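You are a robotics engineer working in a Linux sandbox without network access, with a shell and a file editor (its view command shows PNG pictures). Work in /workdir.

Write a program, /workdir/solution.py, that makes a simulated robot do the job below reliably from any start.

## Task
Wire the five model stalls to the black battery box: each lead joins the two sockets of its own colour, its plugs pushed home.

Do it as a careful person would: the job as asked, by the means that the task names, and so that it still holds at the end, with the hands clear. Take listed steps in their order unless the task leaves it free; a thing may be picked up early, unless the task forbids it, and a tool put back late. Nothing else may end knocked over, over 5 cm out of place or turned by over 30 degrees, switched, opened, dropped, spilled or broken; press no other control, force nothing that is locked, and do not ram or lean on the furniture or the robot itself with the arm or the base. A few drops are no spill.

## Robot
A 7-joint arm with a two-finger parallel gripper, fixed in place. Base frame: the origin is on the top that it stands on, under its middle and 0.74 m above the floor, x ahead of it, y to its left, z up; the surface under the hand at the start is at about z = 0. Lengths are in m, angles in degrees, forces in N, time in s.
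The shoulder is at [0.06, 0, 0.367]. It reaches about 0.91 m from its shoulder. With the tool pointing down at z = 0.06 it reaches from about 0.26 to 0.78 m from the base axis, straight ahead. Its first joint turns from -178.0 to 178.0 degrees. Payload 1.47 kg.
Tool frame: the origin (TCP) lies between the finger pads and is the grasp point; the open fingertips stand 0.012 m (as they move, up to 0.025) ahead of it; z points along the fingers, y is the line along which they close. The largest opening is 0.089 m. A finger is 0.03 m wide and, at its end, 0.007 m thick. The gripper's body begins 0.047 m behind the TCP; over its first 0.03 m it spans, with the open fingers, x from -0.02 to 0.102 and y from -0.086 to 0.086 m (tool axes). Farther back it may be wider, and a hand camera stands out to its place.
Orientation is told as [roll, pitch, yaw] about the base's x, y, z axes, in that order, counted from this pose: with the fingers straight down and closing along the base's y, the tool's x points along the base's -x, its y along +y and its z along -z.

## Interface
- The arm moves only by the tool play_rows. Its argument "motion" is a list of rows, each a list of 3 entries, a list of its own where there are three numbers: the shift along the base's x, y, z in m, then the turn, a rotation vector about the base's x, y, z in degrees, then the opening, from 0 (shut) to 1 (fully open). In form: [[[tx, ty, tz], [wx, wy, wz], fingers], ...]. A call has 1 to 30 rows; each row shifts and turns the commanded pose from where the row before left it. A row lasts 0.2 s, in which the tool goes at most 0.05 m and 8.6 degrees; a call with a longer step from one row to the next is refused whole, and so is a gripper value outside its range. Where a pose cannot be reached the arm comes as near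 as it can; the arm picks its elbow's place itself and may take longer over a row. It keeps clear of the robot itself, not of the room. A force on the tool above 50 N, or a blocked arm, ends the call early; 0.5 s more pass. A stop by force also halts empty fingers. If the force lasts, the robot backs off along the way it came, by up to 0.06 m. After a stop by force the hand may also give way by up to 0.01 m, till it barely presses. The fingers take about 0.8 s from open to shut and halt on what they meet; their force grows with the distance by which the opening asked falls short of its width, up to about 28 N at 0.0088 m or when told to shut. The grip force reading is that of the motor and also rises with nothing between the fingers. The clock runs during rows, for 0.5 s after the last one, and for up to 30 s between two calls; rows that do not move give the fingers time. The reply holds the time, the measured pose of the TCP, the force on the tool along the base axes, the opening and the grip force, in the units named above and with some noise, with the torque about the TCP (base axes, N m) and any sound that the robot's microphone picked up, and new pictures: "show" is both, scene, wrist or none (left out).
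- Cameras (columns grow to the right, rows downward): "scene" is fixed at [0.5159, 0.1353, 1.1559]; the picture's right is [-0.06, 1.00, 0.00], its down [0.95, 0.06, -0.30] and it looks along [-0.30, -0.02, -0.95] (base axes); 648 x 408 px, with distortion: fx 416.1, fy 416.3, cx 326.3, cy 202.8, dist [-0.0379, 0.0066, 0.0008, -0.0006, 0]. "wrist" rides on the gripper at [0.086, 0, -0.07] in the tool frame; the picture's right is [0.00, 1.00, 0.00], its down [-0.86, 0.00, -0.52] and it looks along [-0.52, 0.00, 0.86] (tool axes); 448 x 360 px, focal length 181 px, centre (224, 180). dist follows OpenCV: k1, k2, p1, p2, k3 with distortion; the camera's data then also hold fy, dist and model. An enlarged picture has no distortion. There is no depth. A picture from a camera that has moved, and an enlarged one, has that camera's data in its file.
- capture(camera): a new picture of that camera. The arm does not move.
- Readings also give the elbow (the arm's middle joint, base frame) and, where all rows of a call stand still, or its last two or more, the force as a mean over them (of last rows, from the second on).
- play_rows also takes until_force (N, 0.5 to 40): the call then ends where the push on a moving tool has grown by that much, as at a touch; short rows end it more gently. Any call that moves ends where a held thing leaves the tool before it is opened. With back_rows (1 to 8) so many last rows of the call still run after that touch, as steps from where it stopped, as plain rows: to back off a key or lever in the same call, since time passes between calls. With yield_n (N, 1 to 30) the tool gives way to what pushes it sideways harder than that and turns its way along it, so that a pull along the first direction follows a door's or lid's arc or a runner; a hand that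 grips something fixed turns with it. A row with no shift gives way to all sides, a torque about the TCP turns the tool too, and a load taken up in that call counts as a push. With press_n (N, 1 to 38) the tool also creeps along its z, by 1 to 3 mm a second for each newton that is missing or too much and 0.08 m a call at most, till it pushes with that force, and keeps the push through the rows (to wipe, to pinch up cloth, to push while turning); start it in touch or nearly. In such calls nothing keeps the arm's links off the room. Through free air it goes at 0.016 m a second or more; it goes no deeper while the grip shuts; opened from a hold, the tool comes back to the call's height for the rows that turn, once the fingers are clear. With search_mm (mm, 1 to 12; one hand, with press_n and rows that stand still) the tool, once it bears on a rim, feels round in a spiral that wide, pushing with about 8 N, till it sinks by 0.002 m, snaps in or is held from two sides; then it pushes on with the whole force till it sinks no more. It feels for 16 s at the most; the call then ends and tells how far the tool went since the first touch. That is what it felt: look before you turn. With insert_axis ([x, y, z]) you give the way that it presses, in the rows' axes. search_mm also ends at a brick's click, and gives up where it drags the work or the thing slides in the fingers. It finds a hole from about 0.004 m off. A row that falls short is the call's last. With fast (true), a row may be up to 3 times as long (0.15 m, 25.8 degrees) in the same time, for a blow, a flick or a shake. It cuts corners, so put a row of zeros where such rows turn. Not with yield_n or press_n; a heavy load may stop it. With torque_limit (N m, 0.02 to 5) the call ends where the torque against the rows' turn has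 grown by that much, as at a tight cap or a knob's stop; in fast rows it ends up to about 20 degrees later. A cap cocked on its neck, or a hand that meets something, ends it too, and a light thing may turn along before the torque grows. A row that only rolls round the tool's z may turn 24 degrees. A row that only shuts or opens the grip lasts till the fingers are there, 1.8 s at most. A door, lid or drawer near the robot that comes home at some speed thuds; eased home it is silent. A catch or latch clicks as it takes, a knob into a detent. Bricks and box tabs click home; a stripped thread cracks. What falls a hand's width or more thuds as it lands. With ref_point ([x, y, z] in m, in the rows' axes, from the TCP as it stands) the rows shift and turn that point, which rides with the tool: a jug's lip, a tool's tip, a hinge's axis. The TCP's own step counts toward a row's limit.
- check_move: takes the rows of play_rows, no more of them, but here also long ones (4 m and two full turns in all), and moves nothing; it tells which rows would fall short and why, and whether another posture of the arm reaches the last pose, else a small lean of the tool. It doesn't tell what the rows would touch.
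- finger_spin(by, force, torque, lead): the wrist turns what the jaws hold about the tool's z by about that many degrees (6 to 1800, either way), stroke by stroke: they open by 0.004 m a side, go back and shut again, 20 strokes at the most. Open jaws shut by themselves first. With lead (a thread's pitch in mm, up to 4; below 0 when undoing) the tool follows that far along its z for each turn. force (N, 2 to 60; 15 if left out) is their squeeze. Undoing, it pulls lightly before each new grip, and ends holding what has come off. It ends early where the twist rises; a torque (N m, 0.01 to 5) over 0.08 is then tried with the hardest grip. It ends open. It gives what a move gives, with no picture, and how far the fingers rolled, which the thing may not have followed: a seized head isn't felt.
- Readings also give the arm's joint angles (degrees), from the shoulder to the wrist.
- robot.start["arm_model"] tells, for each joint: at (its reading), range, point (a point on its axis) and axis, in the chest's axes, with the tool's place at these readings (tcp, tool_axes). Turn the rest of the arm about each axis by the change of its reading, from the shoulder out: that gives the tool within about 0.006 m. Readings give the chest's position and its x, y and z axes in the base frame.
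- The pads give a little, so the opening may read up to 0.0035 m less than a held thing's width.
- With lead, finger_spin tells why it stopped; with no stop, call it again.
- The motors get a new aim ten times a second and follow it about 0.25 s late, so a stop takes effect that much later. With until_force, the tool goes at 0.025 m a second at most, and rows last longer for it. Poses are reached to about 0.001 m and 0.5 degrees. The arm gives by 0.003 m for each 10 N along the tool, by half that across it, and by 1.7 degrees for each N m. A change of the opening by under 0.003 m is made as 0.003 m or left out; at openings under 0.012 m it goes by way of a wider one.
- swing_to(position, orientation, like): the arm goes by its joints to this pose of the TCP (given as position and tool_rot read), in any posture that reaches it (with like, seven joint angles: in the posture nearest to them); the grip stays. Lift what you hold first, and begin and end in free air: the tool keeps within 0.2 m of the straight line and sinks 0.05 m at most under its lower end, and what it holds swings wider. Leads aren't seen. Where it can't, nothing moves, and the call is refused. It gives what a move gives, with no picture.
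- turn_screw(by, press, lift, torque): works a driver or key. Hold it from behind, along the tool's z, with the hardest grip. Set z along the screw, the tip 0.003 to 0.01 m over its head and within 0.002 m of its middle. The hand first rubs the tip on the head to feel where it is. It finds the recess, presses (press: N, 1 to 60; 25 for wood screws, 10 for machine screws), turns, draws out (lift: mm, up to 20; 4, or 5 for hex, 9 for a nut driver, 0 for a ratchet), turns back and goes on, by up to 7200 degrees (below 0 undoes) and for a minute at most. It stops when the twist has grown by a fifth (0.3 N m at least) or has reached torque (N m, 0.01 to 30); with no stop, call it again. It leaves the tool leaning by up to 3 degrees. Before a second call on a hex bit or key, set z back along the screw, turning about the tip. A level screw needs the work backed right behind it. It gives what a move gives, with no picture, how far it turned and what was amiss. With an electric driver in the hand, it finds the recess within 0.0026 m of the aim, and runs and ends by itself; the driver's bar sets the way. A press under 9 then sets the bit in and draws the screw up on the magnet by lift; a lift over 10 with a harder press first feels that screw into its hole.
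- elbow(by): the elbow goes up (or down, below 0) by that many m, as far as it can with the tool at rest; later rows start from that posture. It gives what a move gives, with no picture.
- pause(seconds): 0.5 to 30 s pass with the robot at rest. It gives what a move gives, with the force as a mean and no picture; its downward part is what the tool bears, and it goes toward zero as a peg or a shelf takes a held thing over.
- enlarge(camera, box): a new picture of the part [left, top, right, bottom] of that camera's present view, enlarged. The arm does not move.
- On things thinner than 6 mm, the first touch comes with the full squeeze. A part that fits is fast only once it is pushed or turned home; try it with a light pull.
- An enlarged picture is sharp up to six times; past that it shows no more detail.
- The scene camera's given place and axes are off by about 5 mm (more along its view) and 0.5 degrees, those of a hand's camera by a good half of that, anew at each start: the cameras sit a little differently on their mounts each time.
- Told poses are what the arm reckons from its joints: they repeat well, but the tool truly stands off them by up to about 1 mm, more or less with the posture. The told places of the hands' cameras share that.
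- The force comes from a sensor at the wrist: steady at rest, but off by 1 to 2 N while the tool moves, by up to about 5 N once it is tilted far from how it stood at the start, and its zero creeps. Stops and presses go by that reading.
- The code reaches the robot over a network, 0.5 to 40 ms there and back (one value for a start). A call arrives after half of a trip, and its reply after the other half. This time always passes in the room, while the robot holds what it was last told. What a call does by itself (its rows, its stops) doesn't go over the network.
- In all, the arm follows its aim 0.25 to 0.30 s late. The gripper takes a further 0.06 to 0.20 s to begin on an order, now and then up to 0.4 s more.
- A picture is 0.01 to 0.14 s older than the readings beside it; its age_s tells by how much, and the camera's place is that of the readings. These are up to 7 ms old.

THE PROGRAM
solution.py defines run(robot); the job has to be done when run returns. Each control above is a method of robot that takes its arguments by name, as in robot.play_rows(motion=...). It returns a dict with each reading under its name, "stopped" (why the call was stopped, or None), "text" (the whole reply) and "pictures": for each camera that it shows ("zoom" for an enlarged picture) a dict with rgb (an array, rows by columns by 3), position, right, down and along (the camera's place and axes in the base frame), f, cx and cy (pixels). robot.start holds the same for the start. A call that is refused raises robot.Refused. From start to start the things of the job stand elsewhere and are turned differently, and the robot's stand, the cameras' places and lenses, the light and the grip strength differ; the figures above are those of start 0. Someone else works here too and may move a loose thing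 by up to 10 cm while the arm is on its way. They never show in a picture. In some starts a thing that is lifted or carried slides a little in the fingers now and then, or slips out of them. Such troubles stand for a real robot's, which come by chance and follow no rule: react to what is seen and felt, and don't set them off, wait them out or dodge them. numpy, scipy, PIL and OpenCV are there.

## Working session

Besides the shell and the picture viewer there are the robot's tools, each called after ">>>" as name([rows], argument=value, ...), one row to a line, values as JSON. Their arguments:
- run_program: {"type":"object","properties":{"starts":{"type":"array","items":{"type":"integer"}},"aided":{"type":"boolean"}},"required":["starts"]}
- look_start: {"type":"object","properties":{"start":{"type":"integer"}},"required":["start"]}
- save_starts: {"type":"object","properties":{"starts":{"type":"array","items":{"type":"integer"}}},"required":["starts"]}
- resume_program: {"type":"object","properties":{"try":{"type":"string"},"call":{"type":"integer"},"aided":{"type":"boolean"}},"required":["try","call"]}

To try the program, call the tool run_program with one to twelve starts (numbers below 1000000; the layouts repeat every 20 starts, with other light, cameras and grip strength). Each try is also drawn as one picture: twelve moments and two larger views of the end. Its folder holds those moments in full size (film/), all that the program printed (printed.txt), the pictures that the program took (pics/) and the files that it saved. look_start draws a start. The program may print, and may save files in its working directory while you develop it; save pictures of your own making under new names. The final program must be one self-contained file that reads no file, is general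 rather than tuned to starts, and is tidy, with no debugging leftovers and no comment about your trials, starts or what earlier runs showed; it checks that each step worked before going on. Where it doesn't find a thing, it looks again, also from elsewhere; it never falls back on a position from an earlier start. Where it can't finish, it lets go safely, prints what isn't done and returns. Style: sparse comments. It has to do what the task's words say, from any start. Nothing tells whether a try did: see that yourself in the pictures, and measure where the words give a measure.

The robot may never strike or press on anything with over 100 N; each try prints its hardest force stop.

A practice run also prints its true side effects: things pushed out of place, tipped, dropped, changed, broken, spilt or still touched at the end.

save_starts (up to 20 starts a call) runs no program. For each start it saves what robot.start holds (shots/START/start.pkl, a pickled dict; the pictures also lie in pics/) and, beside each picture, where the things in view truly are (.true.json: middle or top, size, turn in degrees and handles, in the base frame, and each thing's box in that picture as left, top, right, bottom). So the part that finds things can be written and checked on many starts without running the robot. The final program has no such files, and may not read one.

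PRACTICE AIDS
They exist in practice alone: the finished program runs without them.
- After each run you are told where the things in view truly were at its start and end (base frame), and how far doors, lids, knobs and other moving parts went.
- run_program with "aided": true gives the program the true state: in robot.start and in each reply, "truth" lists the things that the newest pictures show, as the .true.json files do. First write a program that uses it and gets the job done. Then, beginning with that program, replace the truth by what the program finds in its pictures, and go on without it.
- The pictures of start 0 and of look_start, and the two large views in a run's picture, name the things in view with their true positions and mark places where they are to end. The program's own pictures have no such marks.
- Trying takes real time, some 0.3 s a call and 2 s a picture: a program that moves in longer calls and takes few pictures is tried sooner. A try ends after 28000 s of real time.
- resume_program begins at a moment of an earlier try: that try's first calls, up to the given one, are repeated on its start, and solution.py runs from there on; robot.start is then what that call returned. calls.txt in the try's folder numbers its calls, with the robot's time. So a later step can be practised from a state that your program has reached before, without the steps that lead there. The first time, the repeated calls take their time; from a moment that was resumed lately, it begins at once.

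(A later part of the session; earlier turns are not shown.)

```bash
cd /workdir && cat src/job.py
```

```text
TIME_LIMIT = 2500
TIME_LIMIT = 1400  # DEV
HIGH = 0.25
FLY = 0.56
CORD = 0.33
DEPTH = 0.01
HOVER = 0.065
ROOMY = 0.3
OPEN_WIDTH = 0.024
NARROW = 0.018
FINGER_END = 0.0248
EAVE = np.array([0.043, 0.0, 0.0663])


def first_item(choice):
    return choice[0]


def full_hold(angle):
    """The deepest hold in which the fingers just clear both the ground and the socket's face."""
    sin, _, cos = along = pin_axis(angle)
    return Hold(0.0245 * UP - (0.0095 - 0.015 * sin) * along - (0.015 * cos - 0.0053) * pin_axis(angle + 90), angle)


def corner_hold(angle):
    """The plug's rear end pinched in the fingers' corner, where a push on the pin can turn it."""
    return Hold(np.array([0.0097, 0.0, 0.0195]) + 0.013 * pin_axis(angle), angle)


def swung(hold, angle):
    """The hold after the plug has turned about its rear end to this angle."""
    return Hold(hold.centre + 0.013 * (pin_axis(angle) - pin_axis(hold.angle)), angle)


def swing_of(plug):
    return np.degrees(np.arccos(-plug.axis[2]))


def hand_pose(hold, plug):
    """Where the hand is when it holds a plug that lies so: place and turn."""
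    turn = tool_axes(bearing(plug.axis), swing_of(plug) - hold.angle)
    return plug.centre - turn @ hold.centre, turn


def over_socket(hold, hole, side, height):
    """The hand's pose when the pin is upright, with its tip that high over the hole."""
    turn = tool_axes(side, -hold.angle)
    return hole + (TIP + height) * UP - turn @ hold.centre, turn


def station(place, side, lean):
    """A stop on a held plug's way: its middle, and the hand's side and lean."""
    return np.r_[place, side, lean]


def windings(first):
    """A way's first station, counted so that the hand turns to the front one way round or the other."""
    return [station(first[:3], first[3] % 360 - wind, first[4]) for wind in (0, 360)]


class Job:
    def __init__(self, robot):
        self.robot = robot
        self.arm = Arm(robot)
        self.mount, self.cast = np.zeros(6), np.ones(3)
        self.wide = View(robot.start["pictures"]["wrist"], self.arm.tcp, self.arm.axes, self.arm.opening, self.mount)
        self.shut_hand, self.open_hand = hand_points(NARROW), hand_points(OPEN_WIDTH)
        self.pose = self.terrain = self.hold = None
        self.sockets, self.seated = {}, set()
        self.loose = {colour: [] for colour in COLOURS}
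        self.tried = {colour: [] for colour in COLOURS}
        self.expected, self.moved, self.views = {}, set(), []
        self.shifts = dict.fromkeys(COLOURS, 0)
        self.doubts = self.slack = 0

    # Moving and looking

    def rise(self):
        arm = self.arm
        for _ in range(3):
            if arm.place[2] > HIGH - 0.005 or arm.line(lifted(arm.place, HIGH)):
                return
            arm.line(arm.place + 0.03 * (UP + unit(arm.place * [1, 1, 0])))
        raise Stuck("the hand cannot be raised")

    def goto(self, place, turn, q):
        """Takes the empty hand up, across by the joints and down again."""
        arm = self.arm
        self.rise()
        top = lifted(place, HIGH)
        q = arm.kin.follow(q[None], top[None], turn[None], 12)[0][0]
        if not arm.swing(top, turn, q):
            middle = arm.kin.forward(0.5 * (arm.q + q)[None])
            arm.swing(lifted(middle[0][0], HIGH + 0.1), middle[1][0], 0.5 * (arm.q + q))
            if not arm.swing(top, turn, q):
                return False
        return top[2] == place[2] or arm.line(place)

    def put_camera(self, spot, sides, lean, offset=0.0):
        """Brings the hand camera `offset` from the spot, toward the easiest of these sides."""
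        sides = np.array(sides, float)
        turns = tool_axes(sides, lean)
        places = spot + offset * heading(sides) - turns @ LENS
        q, cost = self.arm.kin.postures(places, turns)
        cost += 0.25 * np.abs(q - self.arm.q).max(2)
        cost += 20 * np.clip(0.26 - np.linalg.norm((places - 0.25 * turns[:, :, 2])[:, :2] - [0.06, 0], axis=1), 0, 1)
        if self.terrain:
            cost += [np.inf if self.terrain.sink(self.open_hand, p, t)[0] > -0.03 else 0 for p, t in zip(places, turns)]
        for k in np.argsort(cost.min(0))[:4]:
            if np.isfinite(cost[:, k].min()) and self.goto(places[k], turns[k], q[cost[:, k].argmin(), k]):
                return
        raise Stuck("the camera cannot be brought there")

    def view(self, around=None, zoom=1.0):
        arm, wide = self.arm, self.wide
        if around is None:
            picture = self.robot.capture(camera="wrist")["pictures"]["wrist"]
        else:
            size = np.array(wide.rgb.shape[1::-1])
            box = np.round(size / zoom)
            middle = wide.project(wide.tcp + wide.tool @ arm.axes.T @ (around - arm.tcp))
            corner = np.clip(np.round(middle - box / 2), 0, size - box)
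            picture = self.robot.enlarge(camera="wrist", box=[int(x) for x in (*corner, *(corner + box))])
            picture = picture["pictures"]["zoom"]
        return View(picture, arm.tcp, arm.axes, arm.opening, self.mount, self.cast)

    def stereo(self, around, zoom, afresh=False):
        """Two enlarged views of a place, a hand's length apart: aslant, or `afresh` from above and another side."""
        arm = self.arm
        arm.set_width(0.0887)
        out = (around - SHOULDER) * FLAT
        spot = around * FLAT + np.clip(0.33 - np.linalg.norm(out), 0, 0.12) * unit(out)
        if afresh:
            sides = side_and_lean(arm.turn)[0] + np.array([-120, -90, -60, 60, 90, 120])
            self.put_camera(spot + 0.36 * UP, sides, 16.0, 0.02)
        else:
            self.put_camera(spot + 0.34 * UP, np.arange(-165, 180, 30), 0.0, 0.12)
        middle, views = arm.place.copy(), []
        for way in (-1, 1):
            arm.line(middle + way * 0.08 * arm.turn[:, 1])
            views.append(self.view(np.array([*around[:2], 0.02]), zoom))
        self.terrain.carve(views)
        self.redraw()
        self.views = views
        return views

    # The model

    def holes(self):
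        return placed(HOLES, self.pose)

    def redraw(self, but=None):
        self.terrain.build(self.pose, self.seated, [p for plugs in self.loose.values() for p in plugs if p is not but])

    def clear(self, poses, margin=0.001):
        return all(self.terrain.sink(self.shut_hand, *pose)[0] < -margin for pose in poses)

    def survey(self):
        views = []
        for spot, sides, lean in (((0.28, 0.14, 0.43), (120, 135), 31), ((0.4, 0.27, 0.46), (65, 80), 40),
                                  ((0.4, -0.27, 0.46), (-65, -80), 40), ((0.28, -0.1, 0.43), (-120, -135), 31)):
            self.put_camera(np.array(spot), sides, lean)
            views.append(self.view())
        self.pose, score, _ = find_model(views)
        log('model', self.pose, score)  # DEV
        if score < 0.35:
            raise Stuck("the model is not to be seen")
        self.cast = cast_of(views, self.pose)
        for view in views:
            view.set_cast(self.cast)
        self.terrain = Terrain(views, self.pose)
        return views

    def calibrate(self, views):
        """Finds the camera's true mount and the model's exact pose from the sockets."""
        middle = placed(np.array([-0.03, 0, 0.03]), self.pose)
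        for side in (-75, 75):
            self.put_camera(middle + 0.11 * heading(side) + 0.29 * UP, (side - 15, side, side + 15), 0.0)
            views.append(self.view(middle, 1.8))
        sights = sight_holes(views, self.pose, 0.012)
        if len(sights) < 15:
            raise Stuck("too few sockets are seen")

        def residual(x):
            for view in views:
                view.set_mount(x[:6])
            weights = [[1 / max(0.0003, 0.3 * v.depth(middle) / v.f)] for v, _, _ in sights]
            return np.r_[(misses(sights, placed(HOLES, x[6:])) * weights).ravel(), x[:3] / 0.003, x[3:6] / 0.005]

        x = least_squares(residual, np.r_[self.mount, self.pose], loss="soft_l1", x_scale=0.001).x
        log('calibrate', len(sights), x, np.percentile(np.abs(residual(x)), [50, 90, 100]))  # DEV
        self.mount, self.pose = x[:6], x[6:]
        for view in views + [self.wide]:
            view.set_mount(self.mount)
        rings = self.holes()[:, None] + 0.0095 * heading(np.arange(0.0, 360.0, 20.0))
        shares = np.array([plan_view(views, lambda v: v.tints[c], rings).mean(1) for c in COLOURS])
        box, stall = (linear_sum_assignment(-shares[:, k:k + 5])[1] + k for k in (0, 5))
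        self.sockets = {c: (int(b), int(s)) for c, b, s in zip(COLOURS, box, stall)}
        log('sockets', self.sockets)  # DEV

    def track(self, views, reach=0.008):
        """Corrects the model's pose by the empty sockets in the views; gives the ones that were seen."""
        sights = sight_holes(views, self.pose, reach, self.seated)
        if sights:
            def residual(x):
                weights = [[1 / (0.003 * v.depth(self.holes()[k]))] for v, k, _ in sights]
                change = (x - self.pose) / [0.004, 0.004, 0.02]
                return np.r_[(misses(sights, placed(HOLES, x)) * weights).ravel(), change]

            pose = least_squares(residual, self.pose, loss="cauchy", x_scale=[1, 1, 10]).x
            good = np.linalg.norm(misses(sights, placed(HOLES, pose)), axis=1) < 0.0015
            log('track', [k for _, k, _ in sights], good.sum(), ((pose - self.pose) * 1000).round(1), model_error(pose))  # DEV
            self.pose = pose
            sights = [s for s, ok in zip(sights, good) if ok]
        return sights

    def check_model(self, views):
        """Follows the model, should it have been moved; gives the sockets that were seen."""
        pose, score, stays = find_model(views, self.sockets, self.pose)
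        if score > max(1.15 * stays + 0.02, 0.12):
            log('NOTE moved', round(score, 2), round(stays, 2), model_error(pose))  # DEV
            self.pose = pose
            self.track(views, 0.012)
        sights = self.track(views)
        self.redraw()
        return sights

    def look_at_model(self, around):
        view = self.view(around, 1.6)
        if not self.check_model([view]):
            self.check_model([view, self.view()])

    def make_room(self):
        """Slides a model that stands close to the robot a little away, so that no cord will lean on the stand."""
        arm, out, turn = self.arm, heading(self.front()), tool_axes(self.front(), -15.0)
        way, touch = min(ROOMY - self.pose[0], 0.04), self.eave() - turn @ [0.0155, 0, 0.008]
        ready = touch - 0.012 * out
        q, cost = arm.kin.postures(ready[None], turn[None])
        if way < 0.01 or np.isinf(cost.min()):
            return
        arm.set_width(0.03)
        if self.goto(ready + 0.04 * UP, turn, q[cost.argmin(), 0]) and arm.feel_along([(ready, turn)]):
            arm.line(touch + (way + 0.006) * out + 0.004 * UP, step=0.0012, until_force=28)
            self.pose[:2] += out[:2] * max((arm.tcp - touch) @ out, 0)
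            log('NOTE slide', round(way * 1000), round((arm.tcp - touch) @ out * 1000), arm.state['ft_force'])  # DEV
            arm.line(arm.tcp - 0.012 * out)
        self.check_model(self.stereo(placed(np.array([-0.03, 0, 0]), self.pose), 1.8))

    # Loose plugs

    def usable(self, view, colour):
        """The part of a view in which this colour can only belong to a loose lead."""
        mask = view.clear.copy()
        box, stall = self.sockets[colour]
        y = HOLES[stall, 1]
        parts = [HOLES[box] + 0.0135 * heading(np.arange(0.0, 360.0, 30.0)),
                 HOLES[stall] + corners((-0.018, 0.018), (-0.018, 0.018), (-0.012, 0.001)),
                 corners((0.043, 0.06), (y - 0.028, y + 0.028), (0.016, 0.04)),
                 corners((0.042,), (y - 0.031, y + 0.031), (0.064, 0.072)).tolist()
                 + corners((0.102,), (y - 0.031, y + 0.031), (0.075, 0.084)).tolist()]
        parts += [HOLES[k] + corners((-0.009, 0.009), (-0.009, 0.009), (0, 0.036)) for k in (box, stall)
                  if k in self.seated]
        if colour == "white":
            parts.append(corners((0.044, 0.06), (-0.155, 0.155), (0.016, 0.04)))
        plate = corners((-0.05, 0.135), (-0.14, 0.215), (0.06, 0.1))
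        for part in [placed(np.array(part), self.pose) for part in parts] + [plate]:
            pixels = np.clip(view.project(part), -5000, 5000)
            cv2.fillConvexPoly(mask, cv2.convexHull(np.int32(np.round(pixels))), 0.0)
        return mask

    def plugs_in(self, views, colour, around):
        """Notes where the views show a lead's loose plugs."""
        plugs = find_plugs(views, colour, [self.usable(v, colour) for v in views], around, 0.24)
        plugs = [p for p in plugs if p.match > 0.55 + 6 * self.terrain.at(self.terrain.clutter, p.centre)
                 and np.linalg.norm(self.holes() + 0.018 * UP - p.centre, axis=1).min() > 0.014]
        log('plugs', colour, [(p.centre.round(3), round(bearing(p.axis)), round(np.degrees(p.axis[2])), round(p.match, 2), plug_error(colour, p)) for p in plugs])  # DEV
        if plugs:
            self.loose[colour] = [self.settled(p) for p in plugs[:len(self.empty(colour))]]
            self.expected[colour] = np.mean([p.centre for p in self.loose[colour]], 0)
        return bool(plugs)

    def settled(self, plug, height=0.005, slope=0.5):
        """The plug laid flat on the ground, if it was seen so within that height and slope."""
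        ground = self.terrain.at(self.terrain.ground, plug.centre + np.outer([-0.013, 0, 0.013], plug.axis))
        above = plug.centre[2] - ground[0] - 0.006
        if np.ptp(ground) == 0 and -1.4 < above / height < 0.6 and abs(plug.axis[2]) < slope:
            return Plug(np.array([*plug.centre[:2], ground[0] + 0.006]), heading(bearing(plug.axis)), plug.match)
        return plug

    def empty(self, colour):
        return [k for k in self.sockets[colour] if k not in self.seated]

    def anchor(self, colour):
        """Where the cord leaves the plug that is home already, if one is."""
        for k in self.sockets[colour]:
            if k in self.seated:
                return self.holes()[k] + 0.04 * UP
        return None

    def find(self, colour, afresh):
        """Looks for the loose plugs of a lead where they should be, then farther afield."""
        aims = [self.expected[colour]] * 2 if colour in self.expected else []
        aims += list(placed(np.array([[0, y, 0] for y in (0, 0.25, -0.25)] + [[0.17, y, 0] for y in (0.17, -0.17)]
                                     + [[0, 0.42, 0], [0, -0.42, 0]]), self.pose))
        for n, aim in enumerate(aims):
            try:
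                views = self.stereo(aim, 2.0 if n == 0 else 1.6, afresh or n > 0)
            except Stuck:
                continue
            if np.linalg.norm(aim[:2] - self.pose[:2]) < 0.2:
                self.check_model(views)
            if self.plugs_in(views, colour, aim):
                return self.loose[colour]
        raise Stuck(f"no loose {colour} plug is to be seen")
< truncated lines 318-619 >
...rm was held back on its way with the {colour} plug")
                return
        raise Stuck(f"the arm finds no way with the {colour} plug")

    def bring(self, colour, ways):
        """Takes the held plug from where it is to the best of some stations, by way of their height."""
        start = self.here()
        ways = [(cost, [start, station(lifted(start[:3], end[2]), *start[3:]), end]) for cost, end in ways]
        self.follow(colour, self.ranked(self.arm.q, self.hold, ways), True)

    def tip_down(self, colour, goal):
        """Turns the plug in the fingers till it points nearly along them, by pushing its pin against a roof's edge."""
        arm, out = self.arm, heading(self.front())
        self.look_at_model(self.eave())
        leans = [max(lean, 15.0 - self.hold.angle) for lean in (-40.0, -30.0, -20.0, -10.0)]
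        firsts = [(self.tipping(lean, goal)[0], lean) for lean in leans if self.clear(self.tipping(lean, goal))]
        self.bring(colour, [(lean / 5, station(place + turn @ self.hold.centre, self.front(), lean))
                            for (place, turn), lean in firsts])
        self.measure(colour)
        self.track([self.view(self.eave(), 1.6)])
        poses = self.tipping(side_and_lean(arm.turn)[1], goal)
        if not arm.feel_along(poses[1:3]):
            raise Stuck(f"the {colour} plug met something before the roof")
        arm.line(poses[3][0], step=0.003, until_force=3)
        done = arm.play(poses[4:], step=0.003, until_force=14)
        log('PIVOT', arm.state['ft_force'], not done, ((arm.place - arm.tcp) * 1000).round(1))  # DEV
        if done:
            # The arm gives under the push, and lags by that much.
            arm.line(arm.place + np.clip((arm.place - arm.tcp) @ out, 0, 0.006) * out, step=0.002, until_force=5)
        x, _, z = (self.eave() - arm.tcp) @ arm.axes - self.hold.centre + 0.013 * pin_axis(self.hold.angle)
        self.hold = swung(self.hold, min(self.hold.angle, np.degrees(np.arctan2(x, z)) - 1))
        back = arm.tcp + 0.012 * tool_axes(self.front(), self.hold.angle + side_and_lean(arm.turn)[1] - 120)[:, 2]
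        arm.play([(back, arm.turn), (back + 0.035 * UP, arm.turn)], step=0.008)
        self.measure(colour, 8.0)

    def approach(self, colour, socket):
        """To over a socket, the camera turned the way the cord runs."""
        box, stall = self.sockets[colour]
        best = 60 * np.sign(HOLES[stall, 1] - HOLES[box, 1] + 1e-6) if socket == stall else -30 * np.sign(HOLES[box, 1])
        end = self.holes()[socket] + (TIP + HOVER) * UP
        self.bring(colour, [(cost, station(end, side, -self.hold.angle))
                            for cost, side in self.clear_sides(self.hold, socket, best)])

    def aim(self, socket, height):
        return over_socket(self.hold, self.holes()[socket], side_and_lean(self.arm.turn)[0], height)

    def line_up(self, colour, socket):
        """Brings the pin upright and high over the socket, in a hold that leaves room to push it home."""
        arm, pivots = self.arm, 0
        for _ in range(8):
            if self.hold.angle > 40 or not self.clear_sides(self.hold, socket, 0.0):
                if pivots == 3:
                    break
                self.tip_down(colour, 17.0 if socket >= 5 else 26.0)
                pivots += 1
                continue
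            hover = self.aim(socket, HOVER)
            if np.linalg.norm(hover[0] - arm.place) > 0.08 or pivots or not self.clear([self.aim(socket, -DEPTH)], 0):
                self.approach(colour, socket)
            elif np.linalg.norm(hover[0] - arm.place) > 0.008 and not arm.feel_along([hover]):
                break
            arm.fingers(0.0)
            pivots = 0
            self.look_at_model(self.holes()[socket])
            self.measure(colour)
            near = np.linalg.norm(self.aim(socket, HOVER)[0] - arm.place) < 0.008
            if near and not self.doubts and self.hold.angle < 42 and self.clear([self.aim(socket, -DEPTH)], 0):
                return
        raise Stuck(f"the {colour} plug cannot be brought upright over its socket")

    def come_down(self, socket):
        """Lowers the pin to just over the hole. Circling on the way sheds the cords that hang there."""
        touch, turn = self.aim(socket, 0.0)
        way = [touch + HOVER * UP, touch + 0.03 * UP]
        if len(self.seated) > 1:
            turns = np.arange(0.0, 2300.0, 60.0)
            axis = touch + np.maximum(0.005, HOVER - turns / 32000)[:, None] * UP
            way[1:] = [next((p for p in middle + np.outer([0.016, 0.011, 0.006], heading(a))
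                             if self.clear([(p + 0.003 * heading(a), turn)], 0.002) and self.pin_clear(p, turn)),
                            middle) for middle, a in zip(axis, turns)]
        poses = [(place, turn) for place in way + [touch + 0.005 * UP]]
        if not self.arm.play(poses, step=0.02) and not self.arm.feel_along(poses[-1:]):
            raise Stuck("the hand was stopped over the socket")

    def pin_clear(self, place, turn):
        tip = place + turn @ (self.hold.centre + TIP * pin_axis(self.hold.angle))
        return self.terrain.at(self.terrain.hard, tip + 0.011 * heading(np.arange(0.0, 360.0, 30.0))).max() < tip[2]

    def skim(self, touch, turn, way, most):
        """The hand's place when the pin has skimmed from the socket along a way, as far as there is room."""
        steps = 0
        while steps < round(most / 0.003) and self.clear([(touch + 0.003 * (steps + 2) * way, turn)]):
            if not self.pin_clear(touch + 0.003 * (steps + 1) * way + 0.002 * UP, turn):
                break
            steps += 1
        return touch + 0.003 * steps * way

    def sweep(self, socket, toward, run_up):
        """Pushes a cord off a socket with the pin, which starts `run_up` before the hole and returns that high."""
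        arm, way, high = self.arm, heading(toward), run_up * UP
        touch, turn = self.aim(socket, 0.0)
        start, end = self.skim(touch, turn, -way, run_up), self.skim(touch, turn, way, 0.03)
        arm.play([(place, turn) for place in (touch + high, start + high, start + 0.005 * UP)], step=0.008)
        arm.line(start - 0.003 * UP, step=0.001, until_force=2.5)
        low = np.clip(arm.tcp[2] - touch[2] + 0.0008, -0.001, 0.0018) * UP
        log('NOTE sweep', round(toward), f'{np.linalg.norm(start - touch) * 1000:.0f}+{np.linalg.norm(end - touch) * 1000:.0f}', ((arm.tcp[2] - touch[2]) * 1000).round(1))  # DEV
        arm.line(start + low)
        arm.line(end + low, step=0.004, until_force=4)
        arm.play([(place, turn) for place in (arm.place + high, touch + high, touch + 0.005 * UP)], step=0.008)

    def uncover(self, colour, socket):
        """Sweeps the other leads' cords off a socket; false if one stays there."""
        bearings = []
        while True:
            view = self.measure(colour)
            self.track([view], 0.004)
            reach = 0.0054 if bearings else 0.0066
            toward = cord_by(view, self.holes()[socket], reach, self.hold, self.moved - {colour})
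            if toward is None or len(bearings) == 4:
                return toward is None
            if len(bearings) == 1:
                # A cord that has sprung back may stay on the other side.
                self.sweep(socket, toward + 180 * (abs(wrap(toward - bearings[0])) < 90), 0.012)
            else:
                self.sweep(socket, toward, 0.006)
            bearings.append(toward)

    def plug_in(self, colour, socket):
        """From anywhere over the model; true if the plug is home, else the hand is up again with it."""
        arm = self.arm
        self.line_up(colour, socket)
        self.come_down(socket)
        bare = self.uncover(colour, socket)
        touch, turn = self.aim(socket, 0.0)
        if not self.clear([(touch - DEPTH * UP, turn)], -0.002):
            arm.line(touch + HOVER * UP, step=0.01)
            return False
        room = sum(0.001 for n in range(1, 5) if self.clear([(touch - (DEPTH + 0.001 * n) * UP, turn)], 0))
        arm.line(touch + 0.005 * UP, turn)
        home = Push(arm, touch, 12.0 if bare else 22.0).home(room)
        log('DEPTH', home, seat_truth(self, colour, socket))  # DEV
        if not home:
            arm.rebase()
            arm.line(arm.place + 0.025 * UP, step=0.003)
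            arm.line(touch + HOVER * UP, step=0.01)
            self.measure(colour, 12.0)
            if self.slack:
                raise Stuck(f"the {colour} plug has shifted in the fingers")
        return home

    def withdraw(self):
        """Opens, and draws the hand back along its fingers and up; where a cord holds it, by way of a side."""
        arm = self.arm
        arm.fingers(0.02)
        self.hold = None
        back = arm.place - 0.07 * arm.turn[:, 2]
        for place in back + np.outer([0, 0.04, -0.04], arm.turn[:, 1]):
            if arm.feel_along([(place, arm.turn), (lifted(place, HIGH), arm.turn)]):
                return
            log('HOOKED', arm.state['ft_force'])  # DEV

    def put_down(self, colour, ways):
        self.follow(colour, ways, True)
        self.arm.line(self.arm.place - 0.04 * UP, step=0.004, until_force=2.5)
        self.expected[colour] = self.here()[:3] * FLAT
        self.withdraw()

    def let_go(self, colour):
        """Leaves a plug that did not get home beside the model, and takes the hand away."""
        arm = self.arm
        if self.holding():
            start, leans = self.here(), [min(lean, 90 - self.hold.angle) for lean in (40, 20, 0)]
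            ways = self.berthings(self.berths(colour, start[:3]), start, leans)
            try:
                self.put_down(colour, self.ranked(arm.q, self.hold, ways))
            except Stuck as trouble:
                log('STUCK2', trouble)  # DEV
                print(trouble)
                self.set_down()
                self.expected[colour] = arm.tcp * FLAT
        if arm.place[2] < HIGH - 0.005 or arm.grip < 0.2:
            self.withdraw()

    def set_down(self):
        """Lowers the held plug where it is, as far as there is room."""
        arm, drop = self.arm, 0.0
        while self.clear([(arm.place - (drop + 0.005) * UP, arm.turn)], 0.003):
            drop += 0.005
        arm.line(arm.place - drop * UP, step=0.004, until_force=2.5)

    def step(self, colour, afresh):
        """Takes one loose plug of a lead to its socket: the first to the box, the second to the stall."""
        socket, plugs = min(self.empty(colour)), self.find(colour, afresh)
        choice = self.plan(colour, plugs, 22 + 10 * self.shifts[colour])
        if FORCE_SHIFT(self, colour): choice = None  # DEV
        if not choice:
            self.shifts[colour] += 1
            shift = self.plan_shift(colour, plugs)
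            if shift:
                return self.shift(colour, *shift)
            choice = self.plan(colour, plugs, 80)
        if not choice:
            raise Stuck(f"the {colour} plug lies out of the fingers' reach")
        self.pick(colour, *choice)
        start = self.here()
        untouched = colour not in self.moved
        self.moved.add(colour)
        self.follow(colour, self.carries(colour, self.hold, start, self.arm.q), not untouched)
        self.expected[colour] = placed(np.array([0.03, 0.27 * self.trail_side(colour), 0]), self.pose)
        if not any(self.plug_in(colour, socket) for _ in range(3)):
            raise Stuck(f"the {colour} plug did not go home")
        self.seated.add(socket)
        self.hold = None
        self.redraw()

    def order(self):
        """Nearest leads first, so that none is dragged over another; those that cross the model come last."""
        across = {c: unplaced(self.expected[c], self.pose)[1] if c in self.expected else 1.0 for c in COLOURS}
        return sorted(COLOURS, key=lambda c: (across[c] * self.trail_side(c) < 0, -self.trail_side(c), abs(across[c])))

    def find_leads(self):
        for board in sorted(self.terrain.boards, key=lambda b: -b[:, 1].mean()):
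            middle = np.array([*board.mean(0), 0.0])
            for afresh in (False, True):
                views = self.stereo(middle, 1.6, afresh)
                for colour in COLOURS:
                    if len(self.loose[colour]) < 2:
                        self.plugs_in(views, colour, middle)
                here = [c for c in self.expected if np.linalg.norm(self.expected[c] - middle) < 0.2]
                if len(here) >= round(cv2.contourArea(np.float32(board)) / 0.025):
                    break

    def wire(self, colour):
        failed = False
        for _ in range(6):
            if not self.empty(colour) or self.arm.state["time"] > TIME_LIMIT:
                return
            log('=====', colour, self.empty(colour), self.arm.state['time'])  # DEV
            try:
                self.step(colour, failed)
                failed = False
            except (Stuck, self.robot.Refused) as trouble:
                failed = True
                print(trouble)
                log('STUCK', trouble)  # DEV
                self.robot.enlarge(camera='scene', box=[130, 120, 500, 340])  # DEV
            self.let_go(colour)

    def inspect(self):
        """Looks at the model from two places, and takes a socket for empty where no plug stands in it."""
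        views = self.stereo(placed(np.array([-0.03, 0, 0]), self.pose), 1.8, afresh=True)
        self.check_model(views)
        bare = {k for _, k, _ in sight_holes(views, self.pose, 0.004)}
        for colour, sockets in self.sockets.items():
            for k in self.seated.intersection(sockets):
                body = self.holes()[k] + np.outer(np.linspace(0.012, 0.026, 8), UP)
                shares = [v.sample(v.tints[colour], body).mean() for v in views if v.sample(v.clear, body).min() > 0.5]
                log('inspect', colour, k, np.round(shares, 2))  # DEV
                if k in bare and max(shares, default=1) < 0.15:
                    log('NOTE gone', colour, k)  # DEV
                    self.seated.discard(k)
        self.redraw()

    def work(self):
        self.calibrate(self.survey())
        self.make_room()
        self.find_leads()
        for _ in range(3):
            for colour in self.order():
                self.wire(colour)
            self.inspect()
            final_log(self)  # DEV
            if len(self.seated) == len(HOLES) or self.arm.state["time"] > TIME_LIMIT:
                return


def run(robot):
    robot = Spy(robot)  # DEV
    job = Job(robot)
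    try:
        job.work()
    except (Stuck, robot.Refused) as trouble:
        print(trouble)
        if job.holding():
            job.set_down()
        job.withdraw()
    except Exception:  # DEV
        import traceback; log('CRASH', traceback.format_exc()); print('CRASH')  # DEV
    missing = [c for c in COLOURS if c not in job.sockets or job.empty(c)]
    print("Not wired: " + ", ".join(missing) if missing else "All five leads are wired.")
```

```bash
cd /workdir && cat ed.py build.py && diff src_v8/job.py src_v9/job.py; diff -rq src src_v9
```

```text
import sys
def sub(f,*pairs):
    s=open(f'src/{f}.py').read()
    for a,b in zip(pairs[::2],pairs[1::2]):
        assert s.count(a)==1,(s.count(a),a[:70]); s=s.replace(a,b)
    open(f'src/{f}.py','w').write(s)
def between(f,a,b,new):
    s=open(f'src/{f}.py').read(); assert s.count(a)==1,(s.count(a),a); i=s.index(a); k=s.index(b,i+1) if b else len(s)
    open(f'src/{f}.py','w').write(s[:i]+new+s[k:])
import sys
final='final' in sys.argv
names=open('order.txt').read().split()
s=''.join(open(f'src/{n}.py').read() for n in names)
if final: s=''.join(l for l in s.splitlines(True) if '# DEV' not in l)
else: s+=open('src/dev.py').read()
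for a in sys.argv[1:]:
    if a.endswith('.py'): s+=open(a).read()
open('solution.py','w').write(s); compile(s,'solution.py','exec'); print(len(s.splitlines()),'lines')
import symtable,builtins
top=symtable.symtable(s,'s','exec'); known={x.get_name() for x in top.get_symbols() if x.is_assigned() or x.is_imported() or x.is_namespace()}|set(dir(builtins))
def walk(t):
    for x in t.get_symbols():
        if x.is_referenced() and x.is_global() and x.get_name() not in known: print('UNDEFINED',x.get_name(),'in',t.get_name())
    for c in t.get_children(): walk(c)
walk(top)
209c209,210
<                 return np.r_[(misses(sights, placed(HOLES, x)) * weights).ravel(), (x - self.pose) / [0.004, 0.004, 0.02]]
---
>                 change = (x - self.pose) / [0.004, 0.004, 0.02]
>                 return np.r_[(misses(sights, placed(HOLES, x)) * weights).ravel(), change]
231,232c232,233
<         if not self.check_model([view]) and not self.check_model([view, self.view()]):
<             log('LOST MODEL')  # DEV
---
>         if not self.check_model([view]):
>             self.check_model([view, self.view()])
237c238
<         way, touch = min(ROOMY - self.pose[0], 0.038), self.eave() - turn @ [0.0155, 0, 0.008]
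---
>         way, touch = min(ROOMY - self.pose[0], 0.04), self.eave() - turn @ [0.0155, 0, 0.008]
245c246
<             self.pose += np.array([*out[:2], 0]) * max((arm.tcp - touch) @ out, 0)
---
>             self.pose[:2] += out[:2] * max((arm.tcp - touch) @ out, 0)
286c287,288
<         if np.ptp(ground) == 0 and -1.4 < (plug.centre[2] - ground[0] - 0.006) / height < 0.6 and abs(plug.axis[2]) < slope:
---
>         above = plug.centre[2] - ground[0] - 0.006
>         if np.ptp(ground) == 0 and -1.4 < above / height < 0.6 and abs(plug.axis[2]) < slope:
353,355c355,358
<     def trail_side(self, colour, centre):
<         """On which side of the model a lead is laid out: that of its socket in the box, else its own."""
<         return np.sign(HOLES[self.sockets[colour][0], 1]) or np.sign(unplaced(centre, self.pose)[1])
---
>     def trail_side(self, colour):
>         """On which side of the model a lead is laid out, so that its slack will curl up over the model."""
>         box, stall = HOLES[list(self.sockets[colour]), 1]
>         return np.sign(box) or -np.sign(stall) or 1.0
369c372
<         across = min((HOLES[k, 1] for k in range(5, 10) if k not in self.seated), key=abs)
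---
>         across = min((HOLES[k, 1] for k in range(5, 10) if k not in self.seated), key=abs, default=0.0)
384c387
<         out = self.trail_side(colour, start[:3])
---
>         out = self.trail_side(colour)
390c393
<         ways = []
---
>         ways, inward = [], station(placed(np.array([-0.06, 0.1 * out, 0.3]), self.pose), self.front() - 20 * out, -30)
395,398c398,400
<                 flight = [station(land + z * UP, self.front() - 45 * out, lean) for z in (FLY, 0.38)]
<                 flight.append(station(placed(np.array([-0.06, 0.1 * out, 0.3]), self.pose), self.front() - 20 * out, -30))
<                 ways += [(cost + n + (first[3] / 300) ** 2, [first, first + station(0.05 * UP, 0, 0), top, *flight, end])
<                          for cost, end in ends]
---
>                 flight = [first, first + station(0.05 * UP, 0, 0), top]
>                 flight += [station(land + z * UP, self.front() - 45 * out, lean) for z in (FLY, 0.38)]
>                 ways += [(cost + n + (first[3] / 300) ** 2, [*flight, inward, end]) for cost, end in ends]
694,695c696,697
<                              if self.clear([(p + 0.003 * heading(a), turn)], 0.002) and self.pin_clear(p, turn)), middle)
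<                        for middle, a in zip(axis, turns)]
---
>                              if self.clear([(p + 0.003 * heading(a), turn)], 0.002) and self.pin_clear(p, turn)),
>                             middle) for middle, a in zip(axis, turns)]
732c734,735
<             toward = cord_by(view, self.holes()[socket], 0.0054 if bearings else 0.0066, self.hold, self.moved - {colour})
---
>             reach = 0.0054 if bearings else 0.0066
>             toward = cord_by(view, self.holes()[socket], reach, self.hold, self.moved - {colour})
766c769
<         """Opens, and draws the hand back along its fingers and up, minding the cords."""
---
>         """Opens, and draws the hand back along its fingers and up; where a cord holds it, by way of a side."""
771,774c774,776
<         if not arm.feel_along([(back, arm.turn)]):
<             log('HOOKED', arm.state['ft_force'])  # DEV
<         self.view(arm.tcp + 0.1 * arm.turn[:, 2], 3.5)  # DEV
<         if not arm.feel_along([(lifted(back, HIGH), arm.turn)]):
---
>         for place in back + np.outer([0, 0.04, -0.04], arm.turn[:, 1]):
>             if arm.feel_along([(place, arm.turn), (lifted(place, HIGH), arm.turn)]):
>                 return
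776d777
<             self.robot.enlarge(camera='scene', box=[130, 120, 500, 340])  # DEV
825c826
<         self.expected[colour] = placed(np.array([0.03, 0.27 * self.trail_side(colour, start[:3]), 0]), self.pose)
---
>         self.expected[colour] = placed(np.array([0.03, 0.27 * self.trail_side(colour), 0]), self.pose)
835c836
<         return sorted(COLOURS, key=lambda c: (across[c] * HOLES[self.sockets[c][0], 1] < 0, abs(across[c])))
---
>         return sorted(COLOURS, key=lambda c: (across[c] * self.trail_side(c) < 0, -self.trail_side(c), abs(across[c])))
858c859
<             except Stuck as trouble:
---
>             except (Stuck, self.robot.Refused) as trouble:
```

```bash
cd /workdir && sed -n 316,622p src/job.py
```

```text
        raise Stuck(f"no loose {colour} plug is to be seen")

    # Planning

    def grasps(self, plug, hold, hand):
        """The clear and reachable postures in which to take a plug so, with their costs."""
        place, turn = hand_pose(hold, plug)
        hard, soft = self.terrain.sink(hand, place, turn)
        log('grasp', round(hold.angle), np.round(side_and_lean(turn)), round(hard, 4), round(soft, 3))  # DEV
        if hard > 0.003:
            return []
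        up = np.linspace(place, lifted(place, HIGH), 4)[:, None]
        q, cost = self.arm.kin.postures(place[None], turn[None])
        best_by_wind = {q[k, 0, 6] > 0: q[k, 0] for k in np.argsort(-cost[:, 0]) if np.isfinite(cost[k, 0])}
        found = []
        for posture in best_by_wind.values():
            strain = self.arm.kin.track(posture, up, np.tile(turn, (4, 1, 1, 1)))[1][0]
            if np.isfinite(strain):
                found.append((0.5 * strain + min(soft, 2) + 400 * max(hard, 0), posture))
        return found

    def ranked(self, q, hold, ways):
        """Of some ways (cost, stations), the clear and reachable ones, best first: cost and the hand's poses."""
        if not ways:
            return []
        stations = np.array([way[1] for way in ways]).transpose(1, 0, 2)
        steps = np.concatenate([np.linspace(a, b, 5)[1:] for a, b in zip(stations, stations[1:])])
        turns = tool_axes(steps[..., 3], steps[..., 4])
        places = steps[..., :3] - turns @ hold.centre
        cost = np.array([way[0] for way in ways]) + 0.5 * self.arm.kin.track(q, places, turns)[1]
        found = [(cost[k], list(zip(places[:, k], turns[:, k]))) for k in np.argsort(cost) if np.isfinite(cost[k])]
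        found = [way for way in found[:12]
                 if all(self.terrain.sink(self.shut_hand[::3], *pose)[0] < -0.002 for pose in way[1][3:])]
        log('ways', len(ways), [(round(c, 1), np.round(side_and_lean(p[-1][1]))) for c, p in found[:2]], 'best', cost.min().round(1))  # DEV
        return found

    def front(self):
        return np.degrees(self.pose[2])

    def trail_side(self, colour):
        """On which side of the model a lead is laid out, so that its slack will curl up over the model."""
        box, stall = HOLES[list(self.sockets[colour]), 1]
        return np.sign(box) or -np.sign(stall) or 1.0

    def clear_sides(self, hold, socket, best):
        """The sides from which the hand can push a plug home, with their costs."""
        found = []
        for side in best + np.arange(-120.0, 121.0, 10.0):
            pose = over_socket(hold, self.holes()[socket], self.front() + side, -DEPTH)
            hard, soft = self.terrain.sink(self.shut_hand, *pose)
            if hard < -0.001 and (socket < 5 or abs(side) > 45):
                found.append((min(soft, 2) + ((side - best) / 30) ** 2, self.front() + side))
        return sorted(found)[:8]

    def eave(self):
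        """The front edge of a roof: that of the empty stall nearest to the model's middle."""
        across = min((HOLES[k, 1] for k in range(5, 10) if k not in self.seated), key=abs, default=0.0)
        return placed(EAVE + [0, across, 0], self.pose)

    def tipping(self, lean, goal):
        """The hand's poses that bring the pin down before a roof's edge, under it, and swing the grip round it."""
        out, grip, poses = heading(self.front()), self.hold.centre - 0.013 * pin_axis(self.hold.angle), []
        first = [self.hold.angle + lean + 12, lean, 0.0285]
        for swing, lean, radius in np.linspace(first, [-3, -3 - goal, 0.0315], 7):
            turn = tool_axes(self.front(), lean)
            poses.append((self.eave() - radius * tool_axes(self.front(), swing)[:, 2] - turn @ grip, turn))
        return [(poses[0][0] - 0.012 * out + z * UP, poses[0][1]) for z in (0.045, 0.02, 0)] + poses

    def layings(self, colour, hold, start):
        """Ways that lift a loose lead till it hangs free, lay it out beside the model and bring the plug in."""
        box = self.sockets[colour][0]
        out = self.trail_side(colour)
        if hold.angle > 56:
            ends = [(0, station(lifted(self.eave(), 0.2), self.front(), 0))]
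        else:
            ends = [(cost, station(self.holes()[box] + 0.15 * UP, side, -hold.angle))
                    for cost, side in self.clear_sides(hold, box, -30 * out)[:3]]
        ways, inward = [], station(placed(np.array([-0.06, 0.1 * out, 0.3]), self.pose), self.front() - 20 * out, -30)
        for first in windings(start):
            top = station([max(first[0], 0.3), np.clip(first[1], -0.38, 0.38), FLY], np.clip(first[3], -100, 100), 0)
            for n, (ahead, lean) in enumerate(((0.09, -30), (0.09, -10), (0.05, 0))):
                land = placed(np.array([ahead, 0.275 * out, 0]), self.pose)
                flight = [first, first + station(0.05 * UP, 0, 0), top]
                flight += [station(land + z * UP, self.front() - 45 * out, lean) for z in (FLY, 0.38)]
                ways += [(cost + n + (first[3] / 300) ** 2, [*flight, inward, end]) for cost, end in ends]
        return ways

    def fetchings(self, colour, start):
        """Ways that bring a lead's second plug over its stall, from behind so that the cord clears the roofs."""
        anchor, local = self.anchor(colour), unplaced(start[:3], self.pose)
        behind = placed(np.array([max(local[0], 0.13), local[1], 0.2]), self.pose) - anchor
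        behind = anchor + behind * min(1, CORD / np.linalg.norm(behind))
        return [((first[3] / 150) ** 2, [first, first + station(0.05 * UP, 0, 0), station(behind, first[3] / 2, 0),
                                         station(lifted(self.eave(), 0.2), self.front(), 0)])
                for first in windings(start)]

    def carries(self, colour, hold, start, q):
        loose = self.anchor(colour) is None
        return self.ranked(q, hold, self.layings(colour, hold, start) if loose else self.fetchings(colour, start))

    def tried_at(self, colour, place, reach):
        return [angle for centre, angle in self.tried[colour] if np.linalg.norm((centre - place) * FLAT) < reach]

    def plan(self, colour, plugs, most):
        """The cheapest way to take one of a lead's loose plugs, if one costs less than `most`: plug, hold, posture."""
        choices = []
        for n, plug in enumerate(sorted(plugs, key=lambda p: abs(unplaced(p.centre, self.pose)[1]))):
            if self.anchor(colour) is None:
                choices += [(0.3 * n + abs(angle - 30) / 5, plug, full_hold(angle)) for angle in (30.0, 27.0, 36.0)]
            choices += [(6 + 0.3 * n + lean / 12, plug, corner_hold(swing_of(plug) + lean)) for lean in (0, 10, 20)]
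        choices = [(extra + sum(8 + 4 * (abs(hold.angle - a) < 7) for a in self.tried_at(colour, plug.centre, 0.012)),
                    plug, hold) for extra, plug, hold in choices]
        best = None
        for extra, plug, hold in sorted(choices, key=first_item):
            if extra + 1 < most:
                self.redraw(but=plug)
                start = station(plug.centre, bearing(plug.axis), swing_of(plug) - hold.angle)
                for cost, q in self.grasps(plug, hold, self.open_hand):
                    for more, _ in self.carries(colour, hold, start, q)[:1] if extra + cost < most else []:
                        if extra + cost + more < most:
                            best, most = (plug, hold, q), extra + cost + more
        if best:
            self.redraw(but=best[0])
            self.tried[colour].append((best[0].centre, best[1].angle))
            log('PLAN', best[0].centre.round(3), round(best[1].angle), np.degrees(best[2]).round(), round(most, 1))  # DEV
        return best

    def littered(self, points):
        """The share of these places on the ground where the last look did not show bare wood."""
        return 1 - np.max([view.sample(wood, points) for view, wood in zip(self.views, self.terrain.bare)], 0).mean()

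    def berths(self, colour, centre):
        """Ways for a plug to lie beside the model, pointing away from the box and easy to take: costs and plugs."""
        terrain, socket, found = self.terrain, self.holes()[self.sockets[colour][0]], []
        others = [p.centre for plugs in self.loose.values() for p in plugs]
        others += [place for c, place in self.expected.items() if len(self.empty(c)) > (c == colour)]
        across = np.outer([-1, 1], np.arange(0.215, 0.32, 0.025)).ravel()
        for spot in placed(corners(np.arange(-0.03, 0.13, 0.03), across, [0]), self.pose):
            spot[2], axis = terrain.at(terrain.ground, spot), unit((spot - socket) * FLAT)
            area = spot + grid((-0.034, -0.028), (0.03, 0.029), 0.002, 0.0) @ plug_frame(axis)
            if np.ptp(terrain.at(terrain.hard, area)) == 0 and np.linalg.norm(spot - socket) < CORD:
                crowd = sum(ramp(np.linalg.norm((other - spot) * FLAT), 0.09, 0.03) for other in others)
                cost = 4 * crowd + 5 * np.sqrt(self.littered(area)) + 8 * np.linalg.norm(spot - centre)
                found.append((cost + 4 * len(self.tried_at(colour, spot, 0.03)), Plug(spot + 0.006 * UP, axis, 1.0)))
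        found = [(cost + min(map(first_item, self.grasps(plug, corner_hold(90.0), self.open_hand)), default=20), plug)
                 for cost, plug in sorted(found, key=first_item)[:16]]
        return sorted(found, key=first_item)[:10]

    def berthings(self, berths, start, leans, flip=0.0, hang=0.0):
        """Ways to just over a berth, for a plug that may hang on that much cord; `flip` turns the hand round."""
        ways, high = [], 0.17 + 0.6 * hang
        for cost, plug in berths:
            swing, over = wrap(bearing(plug.axis) + flip - start[3]), plug.centre + 0.6 * hang * plug.axis
            places = lifted(over, high), over + (0.035 + hang) * UP, plug.centre + 0.025 * UP
            ways += [(cost + n + (swing / 90) ** 2, [start, station(lifted(start[:3], high), *start[3:])]
                      + [station(place, start[3] + swing, lean) for place in places]) for n, lean in enumerate(leans)]
        return ways

    def pinches(self, colour, plug):
        """Ways to pinch a plug or its cord from above: cost, a stand-in for the plug, the hold, its turn and length."""
        cord, found = trace_cord(self.views, colour, plug, self.terrain), []
        spots = [(cord[n], bearing(cord[n - 1] - cord[n + 1]), 0.016 + 0.01 * n) for n in range(3, len(cord) - 1)]
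        spots.append((plug.centre, bearing(plug.axis), 0.0))
        strip = grid((-0.015, 0.007), (0.016, 0.017), 0.001, 0.0)
        for (spot, toward, length), skew, lean, flip in product(spots, (0, -30, 30), (0, -25, 25), (0, 180)):
            corner = np.array([-0.015 * np.sign(lean), 0, FINGER_END])
            hold = Hold(corner + 0.006 * pin_axis(180.0 - lean) + length * pin_axis(90.0 - lean + flip), 90.0 - lean)
            stand_in = Plug(spot - 0.009 * UP + length * heading(toward + skew), heading(toward + skew + flip), 1.0)
            rise = max(0, self.terrain.sink(self.shut_hand, *hand_pose(hold, stand_in))[0])
            if rise < 0.018:
                feet = spot + (rise - 0.015) * UP + np.vstack([strip, -strip]) @ plug_frame(stand_in.axis)
                cost = 15 * abs(length - 0.04) + (abs(skew) + abs(lean)) / 12 + 20 * self.littered(feet)
                cost += 4 * len(self.tried_at(colour, spot, 0.025)) + 4 * ramp(rise, 0.014, 0.018)
                found.append((cost, stand_in._replace(centre=stand_in.centre + rise * UP), hold, flip, length))
        return sorted(found, key=first_item)

    def plan_shift(self, colour, plugs):
        """The cheapest way to take a plug to a berth, if there is one: hold, the hand's pose and posture, the ways."""
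        best, most = None, 60.0
        for plug in plugs:
            self.redraw(but=plug)
            berths = self.berths(colour, plug.centre)
            for extra, stand_in, hold, flip, length in self.pinches(colour, plug) if berths else []:
                if extra + berths[0][0] > most - 1:
                    break
                start = station(stand_in.centre, bearing(stand_in.axis), 90 - hold.angle)
                for cost, q in self.grasps(stand_in, hold, self.shut_hand):
                    ways = self.ranked(q, hold, self.berthings(berths, start, start[4:], flip, length))
                    if ways and extra + cost + ways[0][0] < most:
                        best, most = (hold, *hand_pose(hold, stand_in), q, ways), extra + cost + ways[0][0]
        log('NOTE shift', best and (best[0], best[1].round(3), best[4][0][1][-1][0].round(3)), round(most, 1))  # DEV
        return best

    # Handling

    def here(self):
        arm = self.arm
        return station(arm.place + arm.turn @ self.hold.centre, *side_and_lean(arm.turn))

    def sight(self, colour, plug, hold, q):
        """Brings the open hand over a plug and measures its pose from two close views."""
        arm = self.arm
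        place, turn = hand_pose(hold, plug)
        for height in (0.06, 0.09, 0.12, 0.16):
            back = (0.06 + height) * turn[:, 2] * [-0.6, -0.6, 0] * (hold.angle < 56)
            spots = [place + height * UP + back + way * 0.04 * turn[:, 1] for way in (-1, 1)]
            if all(self.terrain.sink(self.open_hand, spot, turn)[0] < -0.015 for spot in spots):
                break
        arm.set_width(OPEN_WIDTH)
        if not self.goto(place + height * UP, turn, q):
            raise Stuck(f"the hand cannot be brought over the {colour} plug")
        patches = []
        for spot in spots:
            if arm.line(spot):
                view = self.view(plug.centre, 2.5)
                patches.append(Patch(view, view.tints[colour], self.usable(view, colour), plug.centre))
        if not arm.line(place + height * UP) or not patches:
            raise Stuck(f"the hand was stopped over the {colour} plug")
        seen = fit_plug(patches, plug.centre, plug.axis, blurs=(0.006, 0.003, 0.0012))
        log('SIGHT', ((seen.centre - plug.centre) * 1000).round(1), round(wrap(bearing(seen.axis) - bearing(plug.axis))), 'slope', round(90 - swing_of(seen)), round(seen.match, 2), plug_error(colour, seen))  # DEV
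        if seen.match < 0.4:
            raise Stuck(f"the {colour} plug is no longer where it was seen")
        return self.settled(seen, 0.0025, 0.12 if seen.axis[2] > 0 else 0.08)

    def land(self, place, turn):
        """Lowers the open fingers to a pose, or to just over the ground where they feel it."""
        arm = self.arm
        if not arm.play([(place + z * UP, turn) for z in (0.045, 0.018)], step=0.02):
            raise Stuck("the hand was stopped on its way down")
        touched = not arm.line(place - 0.003 * UP, step=0.003, until_force=3)
        arm.line(arm.place + 0.0008 * UP if touched else place)
        log('touch', touched, ((arm.tcp - place) * 1000).round(1))  # DEV

    def shift(self, colour, hold, place, turn, q, ways):
        """Pinches a lead and carries its plug to a better place."""
        arm = self.arm
        self.tried[colour].append((place, 0.0))
        arm.set_width(NARROW)
        if not self.goto(place + 0.06 * UP, turn, q):
            raise Stuck(f"the hand cannot be brought over the {colour} lead")
        self.land(place, turn)
        self.view(arm.tcp + 0.02 * arm.turn[:, 2], 2.0)  # DEV
        arm.fingers(0.0)
        self.hold = hold
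        if not self.holding():
            raise Stuck(f"the fingers missed the {colour} lead")
        self.loose[colour] = []
        self.moved.add(colour)
        self.put_down(colour, ways)

    def pick(self, colour, plug, hold, q):
        arm = self.arm
        seen = self.sight(colour, plug, hold, q)
        if hold.angle > 56:
            hold = corner_hold(hold.angle + swing_of(seen) - swing_of(plug))
        place, turn = hand_pose(hold, seen)
        hard = self.terrain.sink(self.open_hand, place, turn)[0]
        low = place + np.clip(hard, 0, 0.002) * UP
        if hard > 0.005:
            self.loose[colour] = [seen]
            raise Stuck(f"there is no room round the {colour} plug")
        self.land(low, turn)
        if not HELD < arm.fingers(0.01 if hold.angle > 56 else 0.0) < 0.019:
            raise Stuck(f"the fingers missed the {colour} plug")
        self.hold = hold._replace(centre=hold.centre - (arm.tcp[2] - place[2]) * turn[2])
        self.loose[colour], self.doubts, self.slack = [], 0, 0
        self.redraw()
        self.measure(colour, 1.6)

    def holding(self):
        return self.hold is not None and self.arm.opening > max(0.0012, self.arm.grip * 0.0887 + 0.0005)

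    def measure(self, colour, swing=4.0):
        """Sees how the plug sits in the fingers, where it may have swung about that far; gives the view."""
        arm, prior = self.arm, self.hold
        if arm.opening < HELD:
            raise Stuck(f"the {colour} plug slipped out of the fingers")
        view = self.view(arm.tcp + arm.axes @ (prior.centre + 0.003 * pin_axis(prior.angle)), 3.3)
        self.slack = max(self.slack, swing)
        near, near_score = fit_hold(view, prior, 0.003, self.slack)
        starts = [prior] + [swung(prior, a) for a in range(0, 121, 30) if near_score < 0.36]
        far, far_score = max((fit_hold(view, hold, 0.01, 25.0) for hold in starts), key=lambda fit: fit[1])
        if far_score > max(0.44, near_score + 0.05):
            self.hold = far
        elif near_score > 0.385:
            self.hold = near
        log_hold(self, colour, prior, near, near_score, far, far_score)  # DEV
        self.slack *= self.hold is prior
        self.doubts = self.doubts + 1 if self.slack and near_score < 0.2 else 0
        if self.doubts > 1:
            raise Stuck(f"the {colour} plug is not to be made out in the fingers")
        return view

    def follow(self, colour, ways, gently):
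        """Runs along the best way that is in the arm's reach; `gently` stops where the cord pulls."""
        arm = self.arm
        for _, poses in ways[:6]:
            if arm.in_reach(poses):
                done = arm.feel_along(poses) if gently else arm.play(poses)
                if not self.holding():
                    raise Stuck(f"the {colour} plug slipped out of the fingers")
                if not done:
                    raise Stuck(f"the arm was held back on its way with the {colour} plug")
                return
        raise Stuck(f"the arm finds no way with the {colour} plug")

    def bring(self, colour, ways):
```

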